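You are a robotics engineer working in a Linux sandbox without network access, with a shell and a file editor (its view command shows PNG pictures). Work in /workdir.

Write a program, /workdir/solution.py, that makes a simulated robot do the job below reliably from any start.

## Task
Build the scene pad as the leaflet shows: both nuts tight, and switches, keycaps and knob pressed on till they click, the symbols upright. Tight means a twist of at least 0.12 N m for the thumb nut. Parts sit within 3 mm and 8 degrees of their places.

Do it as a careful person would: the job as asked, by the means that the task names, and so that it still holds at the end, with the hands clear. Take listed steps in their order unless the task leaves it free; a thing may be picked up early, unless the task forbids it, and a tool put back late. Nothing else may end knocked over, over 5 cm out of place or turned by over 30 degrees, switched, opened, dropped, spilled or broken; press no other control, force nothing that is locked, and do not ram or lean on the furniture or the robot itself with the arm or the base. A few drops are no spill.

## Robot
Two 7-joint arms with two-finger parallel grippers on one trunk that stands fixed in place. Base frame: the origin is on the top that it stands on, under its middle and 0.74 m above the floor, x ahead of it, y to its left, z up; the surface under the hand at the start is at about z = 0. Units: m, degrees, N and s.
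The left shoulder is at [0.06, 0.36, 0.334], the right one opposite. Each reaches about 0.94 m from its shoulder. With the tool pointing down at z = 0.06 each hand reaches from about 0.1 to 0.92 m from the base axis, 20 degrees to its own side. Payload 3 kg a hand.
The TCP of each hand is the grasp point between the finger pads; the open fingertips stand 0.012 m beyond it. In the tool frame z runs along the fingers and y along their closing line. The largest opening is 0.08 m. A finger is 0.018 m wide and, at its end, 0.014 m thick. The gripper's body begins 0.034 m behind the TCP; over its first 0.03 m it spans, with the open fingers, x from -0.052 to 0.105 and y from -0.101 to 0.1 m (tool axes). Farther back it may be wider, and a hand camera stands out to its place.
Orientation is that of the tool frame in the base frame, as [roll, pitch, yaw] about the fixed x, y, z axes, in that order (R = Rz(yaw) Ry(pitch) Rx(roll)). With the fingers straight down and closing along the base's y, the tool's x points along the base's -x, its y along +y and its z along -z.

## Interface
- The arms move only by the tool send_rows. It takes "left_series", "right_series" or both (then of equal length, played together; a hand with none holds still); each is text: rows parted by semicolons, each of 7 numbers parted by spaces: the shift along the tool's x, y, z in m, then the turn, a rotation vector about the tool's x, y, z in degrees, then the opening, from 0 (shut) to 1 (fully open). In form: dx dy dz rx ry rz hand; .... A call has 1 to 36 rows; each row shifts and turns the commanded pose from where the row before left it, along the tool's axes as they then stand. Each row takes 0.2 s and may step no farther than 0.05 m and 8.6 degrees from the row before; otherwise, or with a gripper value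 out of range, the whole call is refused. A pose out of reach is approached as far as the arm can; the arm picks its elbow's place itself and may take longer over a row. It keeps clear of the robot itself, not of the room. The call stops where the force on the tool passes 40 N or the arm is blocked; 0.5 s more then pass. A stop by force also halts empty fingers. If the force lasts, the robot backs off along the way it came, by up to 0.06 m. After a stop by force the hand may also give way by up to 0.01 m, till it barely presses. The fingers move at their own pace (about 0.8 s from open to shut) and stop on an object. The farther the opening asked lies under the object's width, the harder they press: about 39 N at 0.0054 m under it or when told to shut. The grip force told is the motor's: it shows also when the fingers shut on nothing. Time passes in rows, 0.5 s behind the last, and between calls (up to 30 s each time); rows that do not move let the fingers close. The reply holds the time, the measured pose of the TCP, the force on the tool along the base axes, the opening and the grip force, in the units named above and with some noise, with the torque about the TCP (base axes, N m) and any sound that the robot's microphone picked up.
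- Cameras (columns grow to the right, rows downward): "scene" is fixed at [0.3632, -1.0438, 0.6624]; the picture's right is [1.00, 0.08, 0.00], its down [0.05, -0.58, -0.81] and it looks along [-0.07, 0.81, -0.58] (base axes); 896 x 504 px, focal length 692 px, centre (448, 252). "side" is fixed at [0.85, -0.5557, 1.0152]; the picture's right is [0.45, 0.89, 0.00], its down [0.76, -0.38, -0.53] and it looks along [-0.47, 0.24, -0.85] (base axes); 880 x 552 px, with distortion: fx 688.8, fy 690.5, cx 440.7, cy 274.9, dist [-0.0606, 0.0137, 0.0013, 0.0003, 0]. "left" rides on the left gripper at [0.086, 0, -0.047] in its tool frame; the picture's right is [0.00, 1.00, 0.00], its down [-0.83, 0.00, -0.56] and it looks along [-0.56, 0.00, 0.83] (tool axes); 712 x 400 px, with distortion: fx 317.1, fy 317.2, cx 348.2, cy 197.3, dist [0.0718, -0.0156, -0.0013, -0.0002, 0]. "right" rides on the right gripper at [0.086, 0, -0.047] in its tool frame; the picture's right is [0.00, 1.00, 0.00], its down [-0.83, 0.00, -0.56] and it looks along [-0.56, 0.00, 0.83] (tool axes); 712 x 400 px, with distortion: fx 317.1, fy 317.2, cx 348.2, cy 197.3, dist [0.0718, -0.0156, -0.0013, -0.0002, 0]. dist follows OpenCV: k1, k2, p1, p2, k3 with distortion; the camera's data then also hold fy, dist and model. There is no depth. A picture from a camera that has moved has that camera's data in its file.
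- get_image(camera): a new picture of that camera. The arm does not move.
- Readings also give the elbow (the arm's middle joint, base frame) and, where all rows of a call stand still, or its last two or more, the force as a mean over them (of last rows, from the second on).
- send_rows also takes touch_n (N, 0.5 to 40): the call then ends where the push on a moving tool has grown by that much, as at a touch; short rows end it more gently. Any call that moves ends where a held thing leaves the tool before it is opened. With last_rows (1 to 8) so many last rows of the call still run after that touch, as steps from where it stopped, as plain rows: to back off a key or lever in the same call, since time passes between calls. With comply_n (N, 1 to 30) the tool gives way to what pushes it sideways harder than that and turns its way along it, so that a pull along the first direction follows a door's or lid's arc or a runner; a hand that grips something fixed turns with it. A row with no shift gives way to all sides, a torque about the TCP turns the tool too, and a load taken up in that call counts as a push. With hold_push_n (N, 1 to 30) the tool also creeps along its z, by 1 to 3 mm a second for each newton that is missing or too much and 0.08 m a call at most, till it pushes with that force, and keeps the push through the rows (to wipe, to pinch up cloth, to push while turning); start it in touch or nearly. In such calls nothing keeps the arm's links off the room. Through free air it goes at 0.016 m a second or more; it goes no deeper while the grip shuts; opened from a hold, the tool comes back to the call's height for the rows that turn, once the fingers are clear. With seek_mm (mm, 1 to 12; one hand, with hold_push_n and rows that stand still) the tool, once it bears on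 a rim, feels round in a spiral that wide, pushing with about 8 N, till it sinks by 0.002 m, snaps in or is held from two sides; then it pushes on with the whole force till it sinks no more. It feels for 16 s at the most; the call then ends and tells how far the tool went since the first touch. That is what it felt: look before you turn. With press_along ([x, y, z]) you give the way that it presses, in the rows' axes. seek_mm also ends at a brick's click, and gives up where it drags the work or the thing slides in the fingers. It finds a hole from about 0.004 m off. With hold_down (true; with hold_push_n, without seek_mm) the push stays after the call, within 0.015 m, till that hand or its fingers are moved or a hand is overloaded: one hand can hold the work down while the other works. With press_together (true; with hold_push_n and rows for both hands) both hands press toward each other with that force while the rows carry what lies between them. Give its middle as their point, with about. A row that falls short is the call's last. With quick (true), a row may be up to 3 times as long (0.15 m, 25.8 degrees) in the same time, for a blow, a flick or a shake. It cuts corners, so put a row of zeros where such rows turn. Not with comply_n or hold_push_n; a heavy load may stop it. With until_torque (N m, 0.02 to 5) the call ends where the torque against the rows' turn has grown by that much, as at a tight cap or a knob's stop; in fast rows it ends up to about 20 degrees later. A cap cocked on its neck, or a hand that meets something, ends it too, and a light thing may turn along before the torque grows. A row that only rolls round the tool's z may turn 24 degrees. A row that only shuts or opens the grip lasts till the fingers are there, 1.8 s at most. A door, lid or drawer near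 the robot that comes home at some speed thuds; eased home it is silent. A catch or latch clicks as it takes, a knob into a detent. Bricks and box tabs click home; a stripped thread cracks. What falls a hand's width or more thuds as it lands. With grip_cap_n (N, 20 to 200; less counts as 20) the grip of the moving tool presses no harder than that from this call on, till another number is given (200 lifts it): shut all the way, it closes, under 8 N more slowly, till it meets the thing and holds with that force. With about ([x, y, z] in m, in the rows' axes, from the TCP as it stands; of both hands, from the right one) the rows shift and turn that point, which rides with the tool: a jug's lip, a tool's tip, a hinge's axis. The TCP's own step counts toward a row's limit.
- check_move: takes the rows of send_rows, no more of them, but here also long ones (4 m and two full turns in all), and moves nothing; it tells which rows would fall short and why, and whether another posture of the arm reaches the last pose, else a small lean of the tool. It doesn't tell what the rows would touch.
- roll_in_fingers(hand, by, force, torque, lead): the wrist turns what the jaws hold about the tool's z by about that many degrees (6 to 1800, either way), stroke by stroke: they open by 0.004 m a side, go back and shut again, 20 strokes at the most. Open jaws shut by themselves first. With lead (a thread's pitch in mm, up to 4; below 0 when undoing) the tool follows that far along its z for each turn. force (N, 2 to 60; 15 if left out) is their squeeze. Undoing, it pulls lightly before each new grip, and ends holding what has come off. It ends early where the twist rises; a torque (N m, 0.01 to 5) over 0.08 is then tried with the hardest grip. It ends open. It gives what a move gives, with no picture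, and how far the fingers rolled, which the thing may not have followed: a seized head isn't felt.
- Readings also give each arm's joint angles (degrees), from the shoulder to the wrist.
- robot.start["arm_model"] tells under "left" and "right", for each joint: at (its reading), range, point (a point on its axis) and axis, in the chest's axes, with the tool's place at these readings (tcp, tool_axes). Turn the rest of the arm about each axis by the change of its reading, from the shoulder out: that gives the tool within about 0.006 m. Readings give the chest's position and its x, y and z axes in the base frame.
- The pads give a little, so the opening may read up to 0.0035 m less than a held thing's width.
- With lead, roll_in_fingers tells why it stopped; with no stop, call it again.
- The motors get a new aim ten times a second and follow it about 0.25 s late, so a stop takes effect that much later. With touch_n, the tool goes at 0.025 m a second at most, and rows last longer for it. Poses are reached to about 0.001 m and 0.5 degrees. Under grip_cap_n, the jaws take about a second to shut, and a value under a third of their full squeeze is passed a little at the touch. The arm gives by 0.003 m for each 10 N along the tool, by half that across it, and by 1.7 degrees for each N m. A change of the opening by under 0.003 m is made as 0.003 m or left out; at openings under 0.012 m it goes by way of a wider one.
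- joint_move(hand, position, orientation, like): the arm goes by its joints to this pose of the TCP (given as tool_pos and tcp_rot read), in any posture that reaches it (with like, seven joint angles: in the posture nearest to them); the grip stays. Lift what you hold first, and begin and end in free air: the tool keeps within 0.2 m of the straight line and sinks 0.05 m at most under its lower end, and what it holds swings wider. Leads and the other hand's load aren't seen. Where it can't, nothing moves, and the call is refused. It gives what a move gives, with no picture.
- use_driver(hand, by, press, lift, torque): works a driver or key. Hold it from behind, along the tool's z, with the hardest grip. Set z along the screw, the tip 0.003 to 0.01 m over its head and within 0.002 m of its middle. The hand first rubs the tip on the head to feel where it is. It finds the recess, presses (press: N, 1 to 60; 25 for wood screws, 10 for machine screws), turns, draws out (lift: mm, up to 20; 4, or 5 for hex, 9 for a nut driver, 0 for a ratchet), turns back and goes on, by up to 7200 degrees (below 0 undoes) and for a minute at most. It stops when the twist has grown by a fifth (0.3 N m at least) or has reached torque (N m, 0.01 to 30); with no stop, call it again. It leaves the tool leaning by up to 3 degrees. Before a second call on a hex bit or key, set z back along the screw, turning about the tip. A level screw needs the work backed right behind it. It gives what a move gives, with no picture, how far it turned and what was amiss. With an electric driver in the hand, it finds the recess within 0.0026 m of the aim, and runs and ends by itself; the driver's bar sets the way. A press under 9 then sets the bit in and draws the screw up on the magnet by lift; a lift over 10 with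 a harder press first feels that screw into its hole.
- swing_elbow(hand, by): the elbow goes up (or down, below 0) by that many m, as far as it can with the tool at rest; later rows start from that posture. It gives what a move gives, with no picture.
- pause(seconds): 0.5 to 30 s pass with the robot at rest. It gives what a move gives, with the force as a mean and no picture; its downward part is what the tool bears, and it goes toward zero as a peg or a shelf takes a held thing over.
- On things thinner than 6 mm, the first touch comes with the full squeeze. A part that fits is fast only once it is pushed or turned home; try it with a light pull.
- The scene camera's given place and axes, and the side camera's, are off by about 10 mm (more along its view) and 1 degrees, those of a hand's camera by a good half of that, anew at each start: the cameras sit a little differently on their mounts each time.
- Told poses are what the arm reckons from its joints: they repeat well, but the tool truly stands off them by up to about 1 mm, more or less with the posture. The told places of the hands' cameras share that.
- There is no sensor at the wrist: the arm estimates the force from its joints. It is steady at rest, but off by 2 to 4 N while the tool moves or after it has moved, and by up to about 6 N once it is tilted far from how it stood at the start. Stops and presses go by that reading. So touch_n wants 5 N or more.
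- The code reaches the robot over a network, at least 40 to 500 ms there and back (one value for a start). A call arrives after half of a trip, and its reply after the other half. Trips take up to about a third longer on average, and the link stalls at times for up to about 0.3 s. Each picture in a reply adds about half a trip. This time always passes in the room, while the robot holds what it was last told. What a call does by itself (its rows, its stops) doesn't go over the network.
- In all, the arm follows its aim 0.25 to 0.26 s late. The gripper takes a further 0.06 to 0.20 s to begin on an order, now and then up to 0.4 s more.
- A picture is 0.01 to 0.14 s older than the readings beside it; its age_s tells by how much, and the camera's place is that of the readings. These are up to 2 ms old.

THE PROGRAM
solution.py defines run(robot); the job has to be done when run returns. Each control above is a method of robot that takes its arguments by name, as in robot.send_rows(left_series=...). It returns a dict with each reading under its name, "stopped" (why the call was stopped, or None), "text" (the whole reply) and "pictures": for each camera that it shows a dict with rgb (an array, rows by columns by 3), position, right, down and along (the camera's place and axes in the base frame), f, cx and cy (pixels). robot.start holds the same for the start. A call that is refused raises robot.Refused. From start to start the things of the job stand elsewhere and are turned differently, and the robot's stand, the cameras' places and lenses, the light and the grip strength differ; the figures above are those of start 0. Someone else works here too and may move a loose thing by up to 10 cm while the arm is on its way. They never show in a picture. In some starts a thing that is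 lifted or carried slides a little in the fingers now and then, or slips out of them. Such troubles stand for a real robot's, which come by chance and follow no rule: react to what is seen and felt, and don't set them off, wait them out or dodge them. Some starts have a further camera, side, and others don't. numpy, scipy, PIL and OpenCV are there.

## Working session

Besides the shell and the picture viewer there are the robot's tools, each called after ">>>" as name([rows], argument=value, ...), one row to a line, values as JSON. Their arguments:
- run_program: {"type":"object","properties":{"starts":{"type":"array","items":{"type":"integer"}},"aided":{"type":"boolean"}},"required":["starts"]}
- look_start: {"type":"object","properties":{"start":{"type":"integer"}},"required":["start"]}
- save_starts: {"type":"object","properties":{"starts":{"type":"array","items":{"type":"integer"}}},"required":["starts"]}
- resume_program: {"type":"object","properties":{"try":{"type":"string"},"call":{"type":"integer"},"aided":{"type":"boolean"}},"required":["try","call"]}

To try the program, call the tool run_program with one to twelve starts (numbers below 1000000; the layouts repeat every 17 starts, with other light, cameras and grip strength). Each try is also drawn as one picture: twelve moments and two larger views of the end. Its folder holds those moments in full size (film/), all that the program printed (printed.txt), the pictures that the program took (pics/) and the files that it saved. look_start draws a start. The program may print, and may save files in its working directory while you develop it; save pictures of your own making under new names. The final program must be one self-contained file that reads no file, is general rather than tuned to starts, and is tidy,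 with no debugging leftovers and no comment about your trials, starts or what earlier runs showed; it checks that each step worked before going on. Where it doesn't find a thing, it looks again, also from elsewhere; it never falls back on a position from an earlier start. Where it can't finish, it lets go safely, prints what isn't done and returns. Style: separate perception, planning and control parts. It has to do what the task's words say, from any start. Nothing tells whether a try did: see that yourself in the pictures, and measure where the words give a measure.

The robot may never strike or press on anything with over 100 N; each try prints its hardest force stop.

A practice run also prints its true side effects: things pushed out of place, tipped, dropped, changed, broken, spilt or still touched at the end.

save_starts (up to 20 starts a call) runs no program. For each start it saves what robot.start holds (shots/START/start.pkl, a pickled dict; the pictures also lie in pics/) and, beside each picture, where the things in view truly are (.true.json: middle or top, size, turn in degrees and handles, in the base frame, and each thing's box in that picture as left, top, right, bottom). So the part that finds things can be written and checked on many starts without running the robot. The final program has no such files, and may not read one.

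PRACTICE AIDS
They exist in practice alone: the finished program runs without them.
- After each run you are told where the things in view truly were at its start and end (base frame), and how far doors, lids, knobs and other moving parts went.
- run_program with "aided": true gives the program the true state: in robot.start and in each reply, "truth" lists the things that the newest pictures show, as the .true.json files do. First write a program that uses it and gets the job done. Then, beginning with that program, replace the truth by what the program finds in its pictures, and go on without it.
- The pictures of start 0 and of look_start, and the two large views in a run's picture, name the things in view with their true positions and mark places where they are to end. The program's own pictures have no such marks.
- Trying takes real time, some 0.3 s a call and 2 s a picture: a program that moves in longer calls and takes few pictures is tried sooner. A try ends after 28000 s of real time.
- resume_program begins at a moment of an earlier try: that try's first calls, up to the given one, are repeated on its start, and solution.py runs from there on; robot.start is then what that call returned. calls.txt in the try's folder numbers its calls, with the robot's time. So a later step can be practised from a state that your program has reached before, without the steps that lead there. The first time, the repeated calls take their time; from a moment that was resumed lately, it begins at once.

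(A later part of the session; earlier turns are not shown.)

```bash
cd /workdir; cat src/h_job.py
```

```text
# ======================================================================================================
# The job
# ======================================================================================================

THREAD_PITCH = 0.8 * MM
ROW_MARGIN = 5.5 * MM                                       # how far the fingers can open between the rows of keys
NUDGES = 0.5 * MM * np.array([(0, 0), (1, 0), (-1, 0), (0, 1), (0, -1), (2, 0), (-2, 0), (1, 1), (-1, -1), (1, -1), (-1, 1),
                              (3, 0), (-3, 0), (2, 1), (-2, -1), (2, -1), (-2, 1)])


class Job:
    def __init__(self, robot):
        self.link = Link(robot)
        self.room = Room([Arm(self.link, side) for side in SIDES])
        self.arm = self.room.arms[0]                        # the one at work; the other waits on its perch
        self.calibrated = []
        self.dice = np.random.default_rng(0)
        self.bench = self.planner = None
        self.setbacks = 0

    @property
    def arms(self):
        """The arms that can be used, the one at work first; only that one while it holds something."""
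        return [self.arm] if self.arm.kind else sorted(self.calibrated, key=lambda arm: arm is not self.arm)

    # ---- getting about -------------------------------------------------------------------------------

    def lift_clear(self):
        clear = hovering(self.arm.kind, self.arm.aim)
        if clear[2, 3] > self.arm.aim[2, 3] + 5 * MM:
            self.arm.move(clear, 0.015)

    def park(self):
        self.lift_clear()
        self.arm.travel(self.room, PERCH, self.dice)

    def go(self, arm, q):
        if arm is not self.arm:
            self.park()
            self.arm = arm
        self.lift_clear()
        arm.travel(self.room, q, self.dice)

    def go_over(self, arm, kind, tool):
        self.room.clutter = None
        q, _ = self.room.posture(arm, hovering(kind, tool), tool, arm.load)
        if q is None:
            raise NoWay(f"the place of the {kind.name} is out of reach")
        self.go(arm, q)

    # ---- looking -------------------------------------------------------------------------------------

    def picture(self, arm):
        """A view with the held part, the robot and the leaflet marked as hiding the rest."""
        view = arm.look()
        if arm.kind:
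            self.watch_hold(view)
            view.hide(box_corners(view.tool @ arm.held, arm.kind.size, MM))
        view.hide_balls(self.room.in_the_way(arm, arm.q), 2 * MM)
        if self.bench:
            view.hide(leaflet_corners(self.bench.leaflet), 8)
        return view

    def look(self):
        view = self.picture(self.arm)
        self.bench.note(view)
        return view

    def look_at(self, point, distance):
        outlook = self.planner.outlook(self.arms, point, distance)
        try:
            if outlook:
                self.go(*outlook)
                return self.look()
        except NoWay:
            return None

    def get_bearings(self):
        """Finds the leaflet and the base from high up."""
        for arm in self.room.arms:
            arm.rise(0.06)
        views = []
        for roll in (0, 50, -50, 0):
            for arm in sorted(self.room.arms, key=lambda arm: -arm.pose[0, 3]):
                arm.travel(self.room, PERCH + roll * np.eye(7)[6], self.dice)
            views += [self.picture(arm) for arm in self.room.arms]
            leaflet, base = find_leaflet_and_base(views)
            if leaflet is not None and base is not None:
                break
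        else:
            raise Setback("the base or the leaflet wasn't found")
        for arm in self.room.arms:
            arm.travel(self.room, PERCH, self.dice)
        self.room.furnish(leaflet, base[:3, 1])
        self.bench = Bench(leaflet, base)
        self.planner = Planner(self.room, self.bench)
        for view in views:
            self.bench.note_sheets(view.without(leaflet_corners(leaflet)))

    def calibrate(self, arm):
        """Learns from the bare base how the camera sits on the hand."""
        views = []
        for q in self.planner.calibration_postures(arm):
            self.go(arm, q)
            views.append(self.picture(arm))
            if len(views) == 1 and not self.bench.track_pad(views, wide=True):
                raise Setback("the base wasn't seen again")
        found = camera_fix_and_base(views, level(*place_of(self.bench.pad)[:2], 0, yaw_of(self.bench.pad)))
        if found is None:
            raise Setback(f"the views of the {arm.side} camera don't agree")
        arm.camera_fix, self.bench.pad = found
        with suppress(NoWay):
            self.feel_deck(arm)
        for view in views:
            view.fix = arm.camera_fix
            self.bench.note(view)
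        self.calibrated.append(arm)

    def feel_deck(self, arm):
        """Touches the base, and so learns how high over the fingertips the camera is."""
        touching = self.planner.easiest(arm, [self.bench.pad @ level(0, 0, DECK_Z, yaw) @ TIPS_TO_TOOL for yaw in (0, 180)])
        self.go_over(arm, NUT, touching)
        arm.grip(0)
        arm.move(raised(touching, 8 * MM), 0.02)
        if arm.touch(touching[2, 3] - 6 * MM):
            arm.table_z = tips_of(arm.pose)[2] - DECK_Z
            view = self.picture(arm)
            base = settle(base_edges, [view], self.bench.pad, (3 * MM, 3 * MM, 3 * MM, 0.2, 0.2, 1), (12, 8, 5, 3, 2, 1.5))
            error = (inv(base.pose) @ view.tool @ shift(z=FINGERTIP))[2, 3] - DECK_Z
            if base.support > 0.5 and abs(error) < 2.5 * MM:
                arm.camera_fix = inv(MOUNT) @ shift(z=-error) @ MOUNT @ arm.camera_fix
        self.lift_clear()
        arm.grip(0.04)

    def examine(self, kind, lead):
        """The pose of the part that was seen at the lead, from a close look, or None."""
        view = self.look_at(place_of(lead), 0.24 if kind.name in SHEET_COLOURS else 0.16)
        leads = [pose for pose in self.bench.leads(kind) if apart(pose, lead) < 0.03]
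        if view and leads:
            sighting = discover(kind, view, min(leads, key=partial(apart, lead)))
            if sighting.support > kind.sure:
                return sighting.pose

    def find(self, kind):
        """The pose of a loose part of this kind; searches the table outward from the pad if none is known."""
        for _ in range(2):
            doubted = []
            while True:
                leads = [lead for lead in self.bench.leads(kind) if all(apart(lead, other) > 0.015 for other in doubted)]
                if leads:
                    part = self.examine(kind, leads[0])
                    if part is not None:
                        return part
                    doubted.append(leads[0])
                elif len(self.bench.unseen):
                    self.look_at(self.bench.next_to_search(), 0.32)
                else:
                    break
            self.bench.search_anew()
        raise Setback(f"no {kind.name} was found")

    def see_again(self, kind, part):
        sighting = locate(kind, self.look(), part)
        if sighting.support < 0.85 * kind.sure:
            raise Setback(f"the {kind.name} isn't where it was")
        return sighting.pose

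    def watch_hold(self, view):
        """Measures the held part in the fingers, where it may have slid down."""
        arm, kind, held = self.arm, self.arm.kind, view.tool @ self.arm.held
        sheet = kind.name in SHEET_COLOURS
        sighting = settle(kind.marks, [view], held, (2 * MM, 2 * MM, MM, 2, 2, 2) if sheet else (MM, MM, 0.2 * MM, 0.2, 0.2, 1))
        if sighting.support < kind.sure + 0.13:
            spreads = (2 * MM, 2 * MM, 2 * MM, 4, 4, 4) if sheet else (0.4 * MM, 0.4 * MM, MM, 2, 2, 2)
            slid = best(settle(kind.marks, [view], raised(held, -depth * MM), spreads) for depth in range(-4, 14, 2))
            if slid.support > sighting.support + (0 if sheet else 0.15):
                sighting = slid
        arm.held_well = sighting.support > 0.85 * kind.sure
        if arm.held_well:
            arm.held = inv(view.tool) @ sighting.pose

    def watch_pad(self, earlier=()):
        """Measures the held part and the pad in a new view, which is returned."""
        view = self.picture(self.arm)
        if not self.arm.held_well:
            raise Setback(f"the {self.arm.kind.name} doesn't sit well in the fingers")
        if not self.bench.track_pad([*earlier, view]) and not self.bench.track_pad([view], wide=True):
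            self.find_pad()
            raise Setback("the pad wasn't where it had been")
        return view

    def find_pad(self):
        for distance in (0.22, 0.36):
            view = self.look_at(place_of(self.bench.pad), distance)
            if view and (self.bench.track_pad([view]) or self.bench.track_pad([view], wide=True)):
                return
        raise Setback("the pad wasn't found")

    def left_in_seat(self, seat):
        """The pose of a small part that an earlier try has left standing in the seat, or None."""
        view = self.look_at(place_of(self.bench.pad @ seat.pose), 0.15)
        if view and self.bench.track_pad([view]):
            sighting = best(settle(shape, [view], raised(self.bench.pad @ seat.pose, height), (MM, MM, 2 * MM, 3, 3, 4))
                            for shape in (seat.edges, seat.kind.marks) for height in np.arange(0, seat.entry + 2 * MM, 2 * MM))
            if sighting.support > seat.kind.sure + 0.1:
                return sighting.pose

    # ---- taking and putting down ---------------------------------------------------------------------

    def take(self, kind, part, plan):
        arm, sheet = plan.arm, kind.name in SHEET_COLOURS
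        self.go_over(arm, kind, part @ plan.grip)
        arm.grip(opening_for(kind, plan.grip))
        part = self.see_again(kind, part)
        arm.move(raised(part @ plan.grip, 0.026 if kind is BOARD else 0.018), 0.02)
        part = self.see_again(kind, part)
        tool = part @ plan.grip
        arm.steer(raised(tool, 0.016), 0.8 * MM)
        over_table = lowest_tip(plan.grip)
        arm.touch(tool[2, 3] - (0 if sheet else over_table + 4 * MM))
        error = arm.pose[2, 3] - tool[2, 3] + (0 if sheet else over_table)
        if error > 3 * MM:
            raise Setback(f"the fingers met something at the {kind.name}")
        if not sheet:                                       # the table that was felt gives the part's true height
            part = raised(part, error)
            arm.table_z = part[2, 3]
            arm.rise(over_table + 0.3 * MM)
        self.close_on(kind, part)
        self.bench.taken(kind, part)
        arm.rise(0.012, 4 * MM)
        self.lift_clear()
        self.picture(arm)

    def close_on(self, kind, part):
        arm, opening = self.arm, self.arm.opening
        arm.grip(0)
        if not -5 * MM < arm.gap - kind.width < 0.4 * kind.size[0]:
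            arm.grip(opening)
            raise Setback(f"the fingers missed the {kind.name}")
        arm.kind, arm.held, arm.held_gap = kind, inv(arm.pose) @ part, arm.gap
        if kind.name not in SHEET_COLOURS:
            arm.held[1, 3] = 0.0

    def retake(self, seat, part):
        """Takes hold of a part that stands in its seat, which also sets it straight."""
        plan = self.planner.at_seat(self.arms, seat)
        part = self.bench.pad @ level(*apply(inv(self.bench.pad), place_of(part)))
        self.go_over(plan.arm, seat.kind, part @ plan.grip)
        self.arm.grip(seat.kind.width + ROW_MARGIN)
        self.arm.steer(raised(part @ plan.grip, 0.014), 0.5 * MM)
        self.arm.touch((part @ plan.grip)[2, 3])
        self.close_on(seat.kind, part)

    def release(self, kind, margin):
        self.arm.kind = None
        self.arm.grip(kind.width + margin)

    def set_down(self, goal):
        """Puts the held part on the table."""
        arm, kind = self.arm, self.arm.kind
        tool = goal @ inv(arm.held)
        self.go_over(arm, kind, tool)
        self.look()
        if not fingers_clear(tool, opening_for(kind), self.bench.clutter()):
            raise Setback("the free spot is taken")
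        tool = goal @ inv(arm.held)
        arm.move(raised(tool, 0.025), 0.02)
        arm.touch(tool[2, 3] - 4 * MM)
        part = arm.pose @ arm.held
        self.release(kind, 0.012)
        self.bench.laid_down(kind, part)
        self.lift_clear()

    def put_aside(self):
        arm = self.arm
        self.lift_clear()
        plans = self.planner.aside(arm.kind, [Plan(0, arm, inv(arm.held), None)])
        if not plans:
            raise Setback(f"there is no room to put the {arm.kind.name} down")
        self.set_down(plans[0].goal)

    # ---- fitting -------------------------------------------------------------------------------------

    def insert(self, seat, goal):
        """Lowers the held part into its seat as far as it goes lightly."""
        arm, sheet = self.arm, seat.kind.name in SHEET_COLOURS

        def over_seat(height):
            return raised(self.bench.pad @ goal @ inv(arm.held), height)

        self.go_over(arm, seat.kind, over_seat(0))
        if sheet:                                           # step aside, since the sheet hides the pad
            arm.move(frame(-0.08 * self.bench.pad[:3, 1] * np.sign(self.bench.pad[:3, 1] @ arm.aim[:3, 0] + 0.5)) @ arm.aim, 0.02)
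        overview = self.watch_pad()
        arm.move(hovering(seat.kind, over_seat(0)), 0.02)
        arm.move(over_seat(seat.entry + 0.015), 0.02)
        arm.move(over_seat(seat.entry + 3 * MM), 4 * MM)
        drift = np.zeros(3)
        for nudge in NUDGES:
            for _ in range(2):
                self.watch_pad([overview] if sheet else [])
                target, before = frame(-drift) @ over_seat(seat.entry + 3 * MM) @ shift(*nudge), arm.aim
                arm.steer(target, lever=0.1 if sheet else 0.01)
                if norm(place_of(arm.aim) - place_of(before)) < 1.5 * MM:
                    break
            start = arm.pose
            arm.touch(start[2, 3] - self.over_home(seat) - MM)
            if self.over_home(seat) < seat.entered:
                return
            drift = np.clip(tips_of(arm.pose) - tips_of(start), -0.5 * MM, 0.5 * MM) * [1, 1, 0]
            arm.rise(start[2, 3] - arm.pose[2, 3], 4 * MM)
        raise Setback(f"the {seat.label} didn't go in")

    def over_home(self, seat):
        """How far the held part is over its place."""
        return (self.arm.pose @ self.arm.held)[2, 3] - self.arm.table_z - seat.pose[2, 3]

    def screw_tight(self, seat):
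        """Turns the held nut down its stud till it has resisted twice, and then a little more."""
        arm, stops = self.arm, 0
        slid = arm.held[2, 3] - FINGERTIP - NUT.grips[0][2, 3]
        if slid > 1.5 * MM:
            self.release(NUT, ROW_MARGIN)
            arm.rise(-slid, 2 * MM)
            arm.held[2, 3] -= slid
        arm.kind = None
        while stops < 2:
            if self.over_home(seat) < -2.5 * MM:
                raise Setback(f"the {seat.label} doesn't get tight")
            reason = arm.screw(600, THREAD_PITCH, 0.2)
            if reason and "twist" not in reason:
                raise Setback(f"the {seat.label} can't be turned: {reason}")
            stops += bool(reason)
        if self.over_home(seat) > 2.5 * MM:
            arm.screw(-720, -THREAD_PITCH, 0.3)
            raise Setback(f"the {seat.label} jammed on its way down")
        arm.screw(90, THREAD_PITCH, 0.3)

    def press_top(self, seat, height):
        """Presses with the shut fingers on a part that stands that far over its place."""
        arm = self.arm
        top = self.bench.pad @ seat.pose
        top[2, 3] = arm.table_z + seat.pose[2, 3] + height + seat.kind.size[2]
        top = top @ turn("z", round(yaw_of(inv(top) @ arm.pose @ DOWN) / 180) * 180) @ TIPS_TO_TOOL
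        arm.rise(top[2, 3] + 0.01 - arm.pose[2, 3], 5 * MM)
        arm.grip(0)
        arm.steer(raised(top, 0.007), 0.5 * MM)
        arm.touch(top[2, 3] - height - 2 * MM)
        arm.press(37, 0.012)

    def fasten(self, seat, clicks):
        """Makes the part, which the fingers hold in its seat, fast; the fingers let go of it in any case."""
        arm, kind, height = self.arm, seat.kind, self.over_home(seat)
        try:
            if kind.name in SHEET_COLOURS:
                arm.press(9, 0.02)
                if self.over_home(seat) > 2.2 * MM:
                    raise Setback(f"the {seat.label} doesn't lie flat")
            elif kind is NUT:
                self.screw_tight(seat)
            elif kind is not SWITCH and self.link.clicks == clicks:
                arm.press(24, height + MM)
        finally:
            self.release(kind, 0.012 if kind.name in SHEET_COLOURS else ROW_MARGIN)
        if kind.name not in SHEET_COLOURS and kind is not NUT:
            if self.link.clicks == clicks:
                self.press_top(seat, height)
            if self.link.clicks == clicks:
                raise Setback(f"the {seat.label} didn't click")

    def fetch(self, seat):
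        """Takes a part for the seat, by way of a free spot if it lies awkwardly. Returns its goal in the pad."""
        kind = seat.kind
        for detours_left in (2, 1, 0):
            part = self.find(kind)
            direct = self.planner.to_seat(self.arms, part, seat)
            cost = direct[0].cost if direct else np.inf
            detours = self.planner.out_of_corner(self.arms, kind, part) if cost > EASY and detours_left else []
            if detours and detours[0].cost < cost - 15:
                plan = self.choose(detours)
                self.take(kind, part, plan)
                self.set_down(plan.goal)
            elif direct:
                plan = self.choose(direct)
                self.take(kind, part, plan)
                return plan.goal
            else:
                break
        raise Setback(f"the {kind.name} is out of reach")

    def choose(self, plans):
        """The easiest plan, or after setbacks one of the next."""
        fair = [plan for plan in plans if plan.cost < plans[0].cost + 40]
        return fair[self.setbacks % len(fair)]

    def mount(self, seat):
        kind = seat.kind
        part = self.left_in_seat(seat) if self.setbacks and kind.name not in SHEET_COLOURS else None
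        if part is None:
            goal = self.fetch(seat)
        else:
            self.retake(seat, part)
            goal = seat.pose
        clicks = self.link.clicks
        if part is None or kind is not NUT or self.over_home(seat) > seat.entered:
            self.insert(seat, goal)
        self.fasten(seat, clicks)
        self.bench.mounted.append(seat)

    # ---- the whole -----------------------------------------------------------------------------------

    def recover(self):
        if self.arm.kind:
            self.put_aside()
        self.lift_clear()

    def persist(self, action, *arguments, tries=7):
        """Tries again after each setback, with empty fingers; raises the last one if nothing helps."""
        for self.setbacks in range(tries):
            try:
                if self.setbacks:
                    self.recover()
                return action(*arguments)
            except Setback as setback:
                print(f"Setback: {setback}.")
                if isinstance(setback, Dropped):
                    self.bench.dropped(setback.kind, setback.place)
                if self.setbacks == tries - 1:
                    raise

    def build(self):
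        self.get_bearings()
        for arm in self.room.arms:
            with suppress(Setback):
                self.persist(self.calibrate, arm, tries=3)
        if not self.calibrated:
            raise Setback("no camera could be calibrated")
        for seat in SEATS:
            self.persist(self.mount, seat)

    def finish(self):
        """Puts down what is still held, takes the hands away and tells what isn't done."""
        if self.bench:
            with suppress(Setback):
                self.persist(self.recover, tries=3)
            with suppress(Setback):
                self.persist(self.park, tries=3)
        missing = [seat.label for seat in SEATS if not self.bench or seat not in self.bench.mounted]
        print(f"Not done: {', '.join(missing)}." if missing else "The scene pad is built.")


def run(robot):
    job = Job(robot)
    try:
        job.build()
    except Setback as setback:
        print(f"Giving up: {setback}.")
    job.finish()
```

```bash
cd /workdir; cat src/b_sight.py src/c_shapes.py
```

```text
# ======================================================================================================
# Perception: pictures, and models of edges that are fitted to them
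# ======================================================================================================

class View:
    """One picture with its lens, the told pose of its camera and the correction of that pose."""

    def __init__(self, picture, fix=np.eye(4), tool=None):
        self.rgb = picture["rgb"].astype(np.float32)
        axes = np.column_stack([picture["right"], picture["down"], picture["along"]])
        self.told = frame(picture["position"], Rotation.from_matrix(axes).as_matrix())
        self.fix, self.tool = fix, tool
        self.lens = np.array([[picture["f"], 0, picture["cx"]], [0, picture.get("fy", picture["f"]), picture["cy"]],
                              [0, 0, 1]], float)
        self.distortion = np.array(picture.get("dist", np.zeros(5)), float)
        self.hidden = np.zeros(self.rgb.shape[:2], np.uint8)

    @property
    def camera(self):
        return self.told @ self.fix

    def pixels(self, points):
        """Pixels of points given in the camera's frame."""
        x, y = np.moveaxis(points[..., :2] / np.maximum(points[..., 2:], MM), -1, 0)
        k1, k2, p1, p2, k3 = self.distortion
        r2 = np.minimum(x * x + y * y, 2.5)
        gain = 1 + r2 * (k1 + r2 * (k2 + r2 * k3))
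        bent = np.stack([x * gain + 2 * p1 * x * y + p2 * (r2 + 2 * x * x),
                         y * gain + p1 * (r2 + 2 * y * y) + 2 * p2 * x * y], -1)
        return bent * np.diag(self.lens)[:2] + self.lens[:2, 2]

    def project(self, points):
        return self.pixels(apply(inv(self.camera), points))

    def sample(self, pixels, image=None):
        pixels = pixels.astype(np.float32)
        return cv2.remap(self.rgb if image is None else image, pixels[..., 0], pixels[..., 1], cv2.INTER_LINEAR,
                         borderMode=cv2.BORDER_REPLICATE)

    def shows(self, pixels, margin=4):
        size = np.array(self.hidden.shape[::-1])
        inside = ((pixels > margin) & (pixels < size - 1 - margin)).all(-1)
        u, v = np.moveaxis(np.clip(pixels, 0, size - 1).astype(int), -1, 0)
        return inside & (self.hidden[v, u] == 0)

    def hide(self, corners, margin=3):
        """Marks what a convex body, given in the base frame, covers."""
        points = apply(inv(self.camera), np.linspace(corners[:, None], corners, 16).reshape(-1, 3))
        pixels = self.pixels(points[points[:, 2] > 0.01])
        if len(pixels):
            hull = cv2.convexHull(np.round(pixels).astype(np.int32))
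            cv2.fillConvexPoly(self.hidden, hull, 1)
            cv2.polylines(self.hidden, [hull], True, 1, 2 * margin)

    def without(self, *bodies):
        view = copy.copy(self)
        view.hidden = self.hidden.copy()
        for corners in bodies:
            view.hide(corners)
        return view

    @cached_property
    def rays(self):
        """Directions, in the camera's frame, of every fourth pixel each way."""
        height, width = self.hidden.shape
        pixels = np.stack(np.meshgrid(np.arange(1.5, width, 4), np.arange(1.5, height, 4)), -1)
        flat = cv2.undistortPoints(pixels.reshape(-1, 1, 2), self.lens, self.distortion).reshape(pixels.shape)
        return unit(np.dstack([flat, np.ones(flat.shape[:2])]))

    def hide_balls(self, balls, margin):
        middles, radii = apply(inv(self.camera), balls[:, :3]), balls[:, 3] + margin
        distances = norm(middles, axis=1)
        outside = distances > radii
        covered = self.rays @ unit(middles[outside]).T > np.sqrt(1 - (radii / distances)[outside] ** 2)
        self.hidden |= cv2.resize(covered.any(-1).astype(np.uint8), self.hidden.shape[::-1])

    def plan(self, image, points):
        """The image's values at points of the room, and zero where the view doesn't show them."""
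        local = apply(inv(self.camera), points)
        pixels = self.pixels(local)
        shown = self.shows(pixels) & (local[..., 2] > 0.02)
        return self.sample(pixels, image) * shown.reshape(shown.shape + (1,) * (image.ndim - 2))

    @cached_property
    def tints(self):
        """For each pixel, against the table's grey: how much lighter, redder than green and yellower than blue."""
        small = self.rgb[2::4, 2::4]
        rays = self.rays @ self.camera[:3, :3].T
        spots = place_of(self.camera) + rays * (self.camera[2, 3] / np.maximum(-rays[..., 2:], 1e-3))
        grey = (np.ptp(small, axis=2) < 0.25 * small.mean(2)) & (small.mean(2) > 55) & (self.hidden[2::4, 2::4] == 0)
        near = grey & (np.abs(spots[..., :2] - (0.25, 0)) < (0.2, 0.4)).all(-1)
        table = np.median(small[near if near.sum() > 300 else grey if grey.any() else ...].reshape(-1, 3), 0)
        mix = np.array([[1 / 3, 1 / 3, 1 / 3], [1, -1, 0], [0.5, 0.5, -1]])
        return (np.log((self.rgb + 15) / (table + 15)) @ mix.T).astype(np.float32)


# Points on edges, the edges' directions, points on their inner side, and the colour direction in which the
# inner side exceeds the outer.
Edges = namedtuple("Edges", "at along inner hue")

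LIGHT = np.ones(3) / 3
DARK = -LIGHT
RED, GREEN, BLUE = np.array([1, -0.5, -0.5]), np.array([-1, 1, 0]), np.array([-1, 0, 1])
ORANGE, YELLOW = -BLUE, np.array([0.5, 0.5, -1])
SHINY = np.zeros(3)                                         # may be lighter or darker


def join(*sets):
    return Edges(*(np.concatenate(column) for column in zip(*sets)))


def pick(edges, which):
    return Edges(*(column[which] for column in edges))


def moved(pose, edges):
    return Edges(apply(pose, edges.at), edges.along @ pose[:3, :3].T, apply(pose, edges.inner), edges.hue)


def rectangle(length, width, x=0.0, y=0.0, z=0.0):
    """Corners, counterclockwise; the measures are in mm as in all shapes below."""
    return (np.array([[-1, -1, 0], [1, -1, 0], [1, 1, 0], [-1, 1, 0]]) * [length / 2, width / 2, 0] + [x, y, z]) * MM


def square(side, x=0.0, y=0.0, z=0.0):
    return rectangle(side, side, x, y, z)


def circle(diameter, x=0.0, y=0.0, z=0.0, count=20):
    angle = (np.arange(count) + 0.5) * 2 * np.pi / count
    return (np.c_[np.cos(angle), np.sin(angle), 0 * angle] * diameter / 2 / np.cos(np.pi / count) + [x, y, z]) * MM


def strokes(starts, ends, inner, hue, spacing):
    counts = np.maximum(1, np.round(norm(ends - starts, axis=1) / (spacing * MM))).astype(int)
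    k = np.repeat(np.arange(len(starts)), counts)
    share = (np.arange(len(k)) - (np.cumsum(counts) - counts)[k] + 0.5) / counts[k]
    return Edges(starts[k] + share[:, None] * (ends - starts)[k], unit(ends - starts)[k],
                 np.broadcast_to(inner, starts.shape)[k], np.tile(np.array(hue, float), (len(k), 1)))


def outline(corners, hue, spacing, eye=None, inset=0.0):
    """Sides of a level polygon with its inside to the left; with an eye, only those that hide their wall."""
    starts, ends = corners, np.roll(corners, -1, 0)
    along = unit(ends - starts)
    left = np.cross([0, 0, 1.0], along)
    keep = np.ones(len(starts), bool) if eye is None else ((eye - starts) * left).sum(1) > 0
    return strokes((starts + inset * MM * along)[keep], (ends - inset * MM * along)[keep],
                   ((starts + ends) / 2 + MM * left)[keep], hue, spacing)


def silhouette(low, top, hue, spacing, eye, foot=True):
    """Outline of the convex body between two level polygons, as the eye above it sees it."""
    next_low, next_top = np.roll(low, -1, 0), np.roll(top, -1, 0)
    seen = (np.cross(next_low - low, top - low) * (eye - low)).sum(1) > 0
    flank = seen != np.roll(seen, 1)
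    return strokes(np.concatenate([low[seen & foot], top[~seen], low[flank]]),
                   np.concatenate([next_low[seen & foot], next_top[~seen], top[flank]]),
                   (low.mean(0) + top.mean(0)) / 2, hue, spacing)


def in_picture(view, edges):
    """Those of the edges (in the camera's frame) that the view shows, with their pixels and outward normals."""
    pixels = view.pixels(edges.at)
    normals = unit((view.pixels(edges.at + 0.1 * MM * edges.along) - pixels)[:, ::-1] * [1, -1])
    normals *= np.sign(((pixels - view.pixels(edges.inner)) * normals).sum(1))[:, None]
    shown = view.shows(pixels) & (edges.at[:, 2] > 0.02)
    return shown, pixels[shown], normals[shown]


def contrast(steps, hues):
    """How well colour steps suit the hues that are expected of them."""
    return np.where(hues.any(-1), (steps * hues).sum(-1), np.abs(steps.mean(-1)))


def trace(view, pixels, normals, hues, reach):
    """Offset and strength of the steepest colour step along each normal."""
    if not len(pixels):
        return np.zeros(0), np.zeros(0)
    offsets = np.arange(-reach - 2, reach + 2.01, 0.25)
    profile = view.sample(pixels[:, None] + offsets[:, None] * normals[:, None])
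    slope = contrast(-4 * gaussian_filter1d(profile, 2.5, axis=1, order=1)[:, 7:-7], hues[:, None])
    before, here, after = slope[:, :-2], slope[:, 1:-1], slope[:, 2:]
    peaks = np.where((here >= before) & (here > after), here, 0)
    top = (np.arange(len(pixels)), peaks.argmax(1))
    fine = 0.125 * (before - after)[top] / np.minimum((before - 2 * here + after)[top], -1e-6)
    return offsets[8:-8][top[1]] + np.clip(fine, -0.125, 0.125), peaks[top]


Fit = namedtuple("Fit", "values support count")
FAINT = 3.0                                                 # grey levels a pixel: weaker steps are no edges


def adjust(shape, views, in_camera, spreads, reaches):
    """Finds the values for which in_camera(view, values) lays the shape on the edges in the views.

    The values start at zero and are expected within their spreads; the search narrows through the reaches
    (pixels). The support is the share of the visible edge points that lie on an edge in the end.
    """
    spreads = np.asarray(spreads, float)
    values = np.zeros(len(spreads))
    for reach in reaches:
        misses, slopes, count = [], [], 0
        for view in views:
            pose = in_camera(view, values * spreads)
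            edges = shape(place_of(inv(pose)))
            shown, pixels, normals = in_picture(view, moved(pose, edges))
            offsets, strengths = trace(view, pixels, normals, edges.hue[shown], reach)
            found, count = strengths > FAINT, count + len(pixels)
            nudged = [view.pixels(apply(in_camera(view, (values + 1e-4 * step) * spreads), edges.at[shown][found]))
                      for step in np.eye(len(values))]
            slopes.append(((nudged - pixels[found]) * normals[found]).sum(-1).T / 1e-4)
            misses.append(-offsets[found])
        misses, slopes = np.concatenate(misses), np.concatenate(slopes)
        step = np.zeros(len(values))
        for _ in range(8):
            weights = 4 / (1 + ((misses + slopes @ step) / (0.15 * reach + 0.05)) ** 2)
            step = -np.linalg.solve(slopes.T @ (slopes * weights[:, None]) + np.eye(len(values)),
                                    slopes.T @ (weights * misses) + values)
        values += step
    return Fit(values * spreads, (np.abs(misses + slopes @ step) < 0.6).sum() / max(count, 1), count)


Sighting = namedtuple("Sighting", "pose support count")
ON_TABLE = (3 * MM, 3 * MM, 0.7 * MM, 0.1, 0.1, 5)
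ANYHOW = (3 * MM, 3 * MM, 3 * MM, 3, 3, 3)


def settle(shape, views, guess, spreads=ON_TABLE, reaches=(5, 4, 3, 2, 1.5)):
    """The pose near the guess at which the shape fits the views."""
    fit = adjust(shape, views, lambda view, step: inv(view.camera) @ guess @ twist(step), spreads, reaches)
    return Sighting(guess @ twist(fit.values), fit.support, fit.count)


def best(sightings):
    return max(sightings, key=lambda sighting: sighting.support)


# ------------------------------------------------------------------------------------------------------
# The things' edges as an eye sees them, in frames with the origin under each thing's middle
# ------------------------------------------------------------------------------------------------------

def base_edges(eye):
    return join(outline(rectangle(175.3, 75.7, z=7.4), DARK, 4, eye, 4),
                outline(rectangle(155.7, 43.9, z=14), LIGHT, 4, eye, 1),
                outline(rectangle(160.1, 4.3, y=-34.4, z=8.7), ORANGE, 4))


def covered_base_edges(eye):
    return join(outline(rectangle(175.3, 75.7, z=7.4), DARK, 4, eye, 4),
                outline(rectangle(160.1, 4.3, y=-34.4, z=8.7), ORANGE, 4))


def leaflet_corners(pose):
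    half, depth = LEAFLET_WIDTH / 2, LEAFLET_DEPTH
    return apply(pose, [(x, y, z) for x in (-half, half) for y, z in ((0, 0), (depth, 0), (LEAFLET_LEAN, LEAFLET_HEIGHT))])


def leaflet_edges(eye):
    face = leaflet_corners(np.eye(4))[[0, 3, 5, 2]]
    return strokes(face, np.roll(face, -1, 0), face.mean(0), LIGHT, 12)


def sheet_edges(thickness, hue, eye):
    edges = silhouette(rectangle(160, 58), rectangle(160, 58, z=thickness), hue, 4, eye)
    return pick(edges, (np.abs(edges.at[:, :2]) < np.array(SHEET) / 2 - 4 * MM).any(1))


def board_edges(eye):
    holes = [outline(circle(6, x / MM, y / MM, 1.6, 10)[::-1], GREEN, 3, eye) for x, y in STUDS]
    encoder = silhouette(square(12, 38, 0, 1.6), square(12, 38, 0, 8), -GREEN, 3, eye)
    return join(sheet_edges(1.6, GREEN, eye), encoder, *holes)


def plate_edges(eye):
    holes = [outline(square(14.1, x / MM, y / MM, 5)[::-1], ORANGE, 3, eye, 1.5) for x, y in KEYS.values()]
    holes += [outline(circle(5.5, x / MM, y / MM, 5, 10)[::-1], ORANGE, 3, eye) for x, y in STUDS]
    return join(sheet_edges(5, ORANGE, eye), outline(square(15.2, 38, 0, 5)[::-1], ORANGE, 3, eye, 1.5), *holes)


def nut_edges(eye):
    return join(silhouette(circle(17.35, z=2.2), circle(17.35, z=11), YELLOW, 3, eye),
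                outline(circle(5.6, z=11, count=10), DARK, 3))


def nut_marks(eye):
    return join(outline(circle(17.2, z=11), SHINY, 3), outline(circle(5.6, z=11, count=16), DARK, 3))


def seated_nut_edges(eye):
    return join(silhouette(circle(17.35, z=2.2), circle(17.35, z=11), GREEN, 3, eye, False),
                outline(circle(5, z=12, count=10), BLUE, 3))


def near_sides(side, z, hue, eye):
    """The sides of a square that face the eye; the hue is that of their outer neighbour against them."""
    return outline(square(side, z=z)[::-1], hue, 1.5, eye, 1.5)


def stem_edges(eye):
    red = outline(square(6.65, z=11.5), RED, 1.2, inset=0.6)
    return pick(red, red.at[:, :2] @ unit(eye[:2]) > -MM)


def switch_edges(eye):
    return join(stem_edges(eye), outline(square(12.7, z=11.4), LIGHT, 1.5, inset=1), near_sides(15.6, 4.9, DARK, eye),
                near_sides(13.6, 1.1, LIGHT, eye))


def switch_marks(eye):
    return join(stem_edges(eye), near_sides(12.7, 11.5, SHINY, eye), near_sides(15.6, 4.9, DARK, eye))


def seated_switch_edges(eye):
    return join(stem_edges(eye), outline(square(12.7, z=11.4), SHINY, 1.5, inset=1), near_sides(15.6, 5, ORANGE, eye))


PLUS = np.array([(x * c - y * s, x * s + y * c, 10) for c, s in ((1, 0), (0, 1), (-1, 0), (0, -1))
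                 for x, y in ((4.85, -1.4), (4.85, 1.4), (1.4, 1.4))]) * MM
# For each cap: the hue of its body against grey, the hue of its symbol against its body, and the symbol.
CAP_LOOKS = {
    "record": (RED, (0, 0.5, 0.5), [circle(8.6, z=10, count=16)]),
    "play": (GREEN, LIGHT, [np.array([(-3.3, -4.75, 10), (4.9, 0, 10), (-3.3, 4.75, 10)]) * MM]),
    "pause": (YELLOW, DARK, [rectangle(2.5, 8.6, x, z=10) for x in (-2.3, 2.3)]),
    "stop": (DARK, LIGHT, [square(7.5, z=10)]),
    "plus": (BLUE, LIGHT, [PLUS]),
    "minus": (-GREEN / 2 + BLUE * 0.8, LIGHT, [rectangle(9.6, 2.75, z=10)]),
}


def symbol_edges(name, eye):
    _, ink, symbol = CAP_LOOKS[name]
    return join(*(outline(corners, ink, 1.3, inset=0.5) for corners in symbol))


def cap_edges(name, eye):
    return join(silhouette(square(17.8), square(15.3, z=9.4), CAP_LOOKS[name][0], 1.5, eye), symbol_edges(name, eye))


def knob_edges(eye):
    rim = outline(circle(19.1, z=15.3, count=30), LIGHT, 2)
    rim.hue[rim.at[:, :2] @ unit(eye[:2]) < -3 * MM] = SHINY
    side = silhouette(circle(20), circle(20, z=15.3), DARK, 2, eye)
    return join(rim, pick(side, side.at[:, 2] < 15 * MM))


# A kind of part: its edges, those of them that show against any background, the support that a true sighting
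# has at least, its width between the fingers, its box, the number of turns about its axis that leave it the
# same, and the places of the fingertips on it.
Kind = namedtuple("Kind", "name edges marks sure width size turns grips")


def small_kind(name, edges, marks, sure, width, height, turns, tips):
    grips = [level(0, 0, tips * MM, yaw) for yaw in range(0, 360, 30 if turns == 12 else 90)]
    return Kind(name, edges, marks, sure, width * MM, np.array([width, width, height]) * MM, turns, grips)


BOARD = Kind("board", board_edges, board_edges, 0.42, 12 * MM, np.array([*SHEET, BOARD_THICK]), 1,
             [level(*SHAFT, 2.8 * MM, yaw) for yaw in (90, -90)])
PLATE = Kind("plate", plate_edges, plate_edges, 0.42, SHEET[1], np.array([*SHEET, PLATE_THICK]), 1,
             [level(0, 0, 0.5 * MM, yaw) @ shift(-22 * MM) for yaw in (0, 180)])
NUT = small_kind("nut", nut_edges, nut_marks, 0.52, 17.4, 11, 12, 4.5)
SWITCH = small_kind("switch", switch_edges, switch_marks, 0.48, 15.6, 15, 4, 3)
KNOB = small_kind("knob", knob_edges, knob_edges, 0.34, 20, 16, 12, 4)
CAPS = {name: small_kind(name, partial(cap_edges, name), partial(symbol_edges, name), 0.55, 18, 10, turns, 0.7)
        for name, turns in zip(KEYS, (4, 1, 2, 4, 4, 2))}
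SHEET_COLOURS = {"board": "green", "plate": "orange"}

# A place in the pad: the part's edges and pose there, how high over it the part can first touch, and under
# which height it has found its way in.
Seat = namedtuple("Seat", "label kind edges pose entry entered")
SEATS = (
    [Seat("board", BOARD, board_edges, shift(z=DECK_Z), 20 * MM, 12 * MM),
     Seat("plate", PLATE, plate_edges, shift(z=PLATE_Z - PLATE_THICK), 18.4 * MM, 11 * MM)]
    + [Seat(f"{side} nut", NUT, seated_nut_edges, shift(*stud, PLATE_Z), 13.4 * MM, 7.5 * MM)
       for side, stud in zip(SIDES, STUDS)]
    + [Seat(f"{name} switch", SWITCH, seated_switch_edges, shift(*key, SWITCH_Z), 6 * MM, 3.6 * MM)
       for name, key in KEYS.items()]
    + [Seat(f"{name} cap", CAPS[name], partial(symbol_edges, name), shift(*key, 27.1 * MM), 4 * MM, 2.9 * MM)
       for name, key in KEYS.items()]
    + [Seat("knob", KNOB, knob_edges, shift(*SHAFT, 27 * MM), 10 * MM, 8 * MM)])


def unhidden(edges, eye, corners):
    """Those of the edges that no upright box with these corners hides from the eye."""
    ends = (np.array([corners.min(0), corners.max(0)])[:, None] - edges.at) / (eye - edges.at + 1e-9)
    return pick(edges, np.maximum(ends.min(0).max(1), 0) >= ends.max(0).min(1))


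def built_edges(seats, eye):
    """The plate and the small parts on it, in the pad's frame."""
    shaft = box_corners(shift(*SHAFT), (6 * MM, 6 * MM, SHAFT_TOP))
    sets = []
    for seat in (seat for seat in seats[1:] if seat.kind is not NUT):
        edges = moved(seat.pose, seat.edges(eye - place_of(seat.pose)))
        if seat.kind is PLATE:                              # the base's stripe blurs the plate's front edge
            edges = unhidden(pick(edges, edges.at[:, 1] > MM - SHEET[1] / 2), eye, shaft)
        for other in seats[2:]:
            if other is not seat:
                edges = unhidden(edges, eye, box_corners(other.pose, other.kind.size, 0.3 * MM))
        sets.append(edges)
    return join(*sets)


def box_corners(pose, size, margin=0.0):
    length, width, height = np.asarray(size) / MM + margin / MM * np.array([2, 2, 1])
    return apply(pose, np.r_[rectangle(length, width), rectangle(length, width, z=height)])
```

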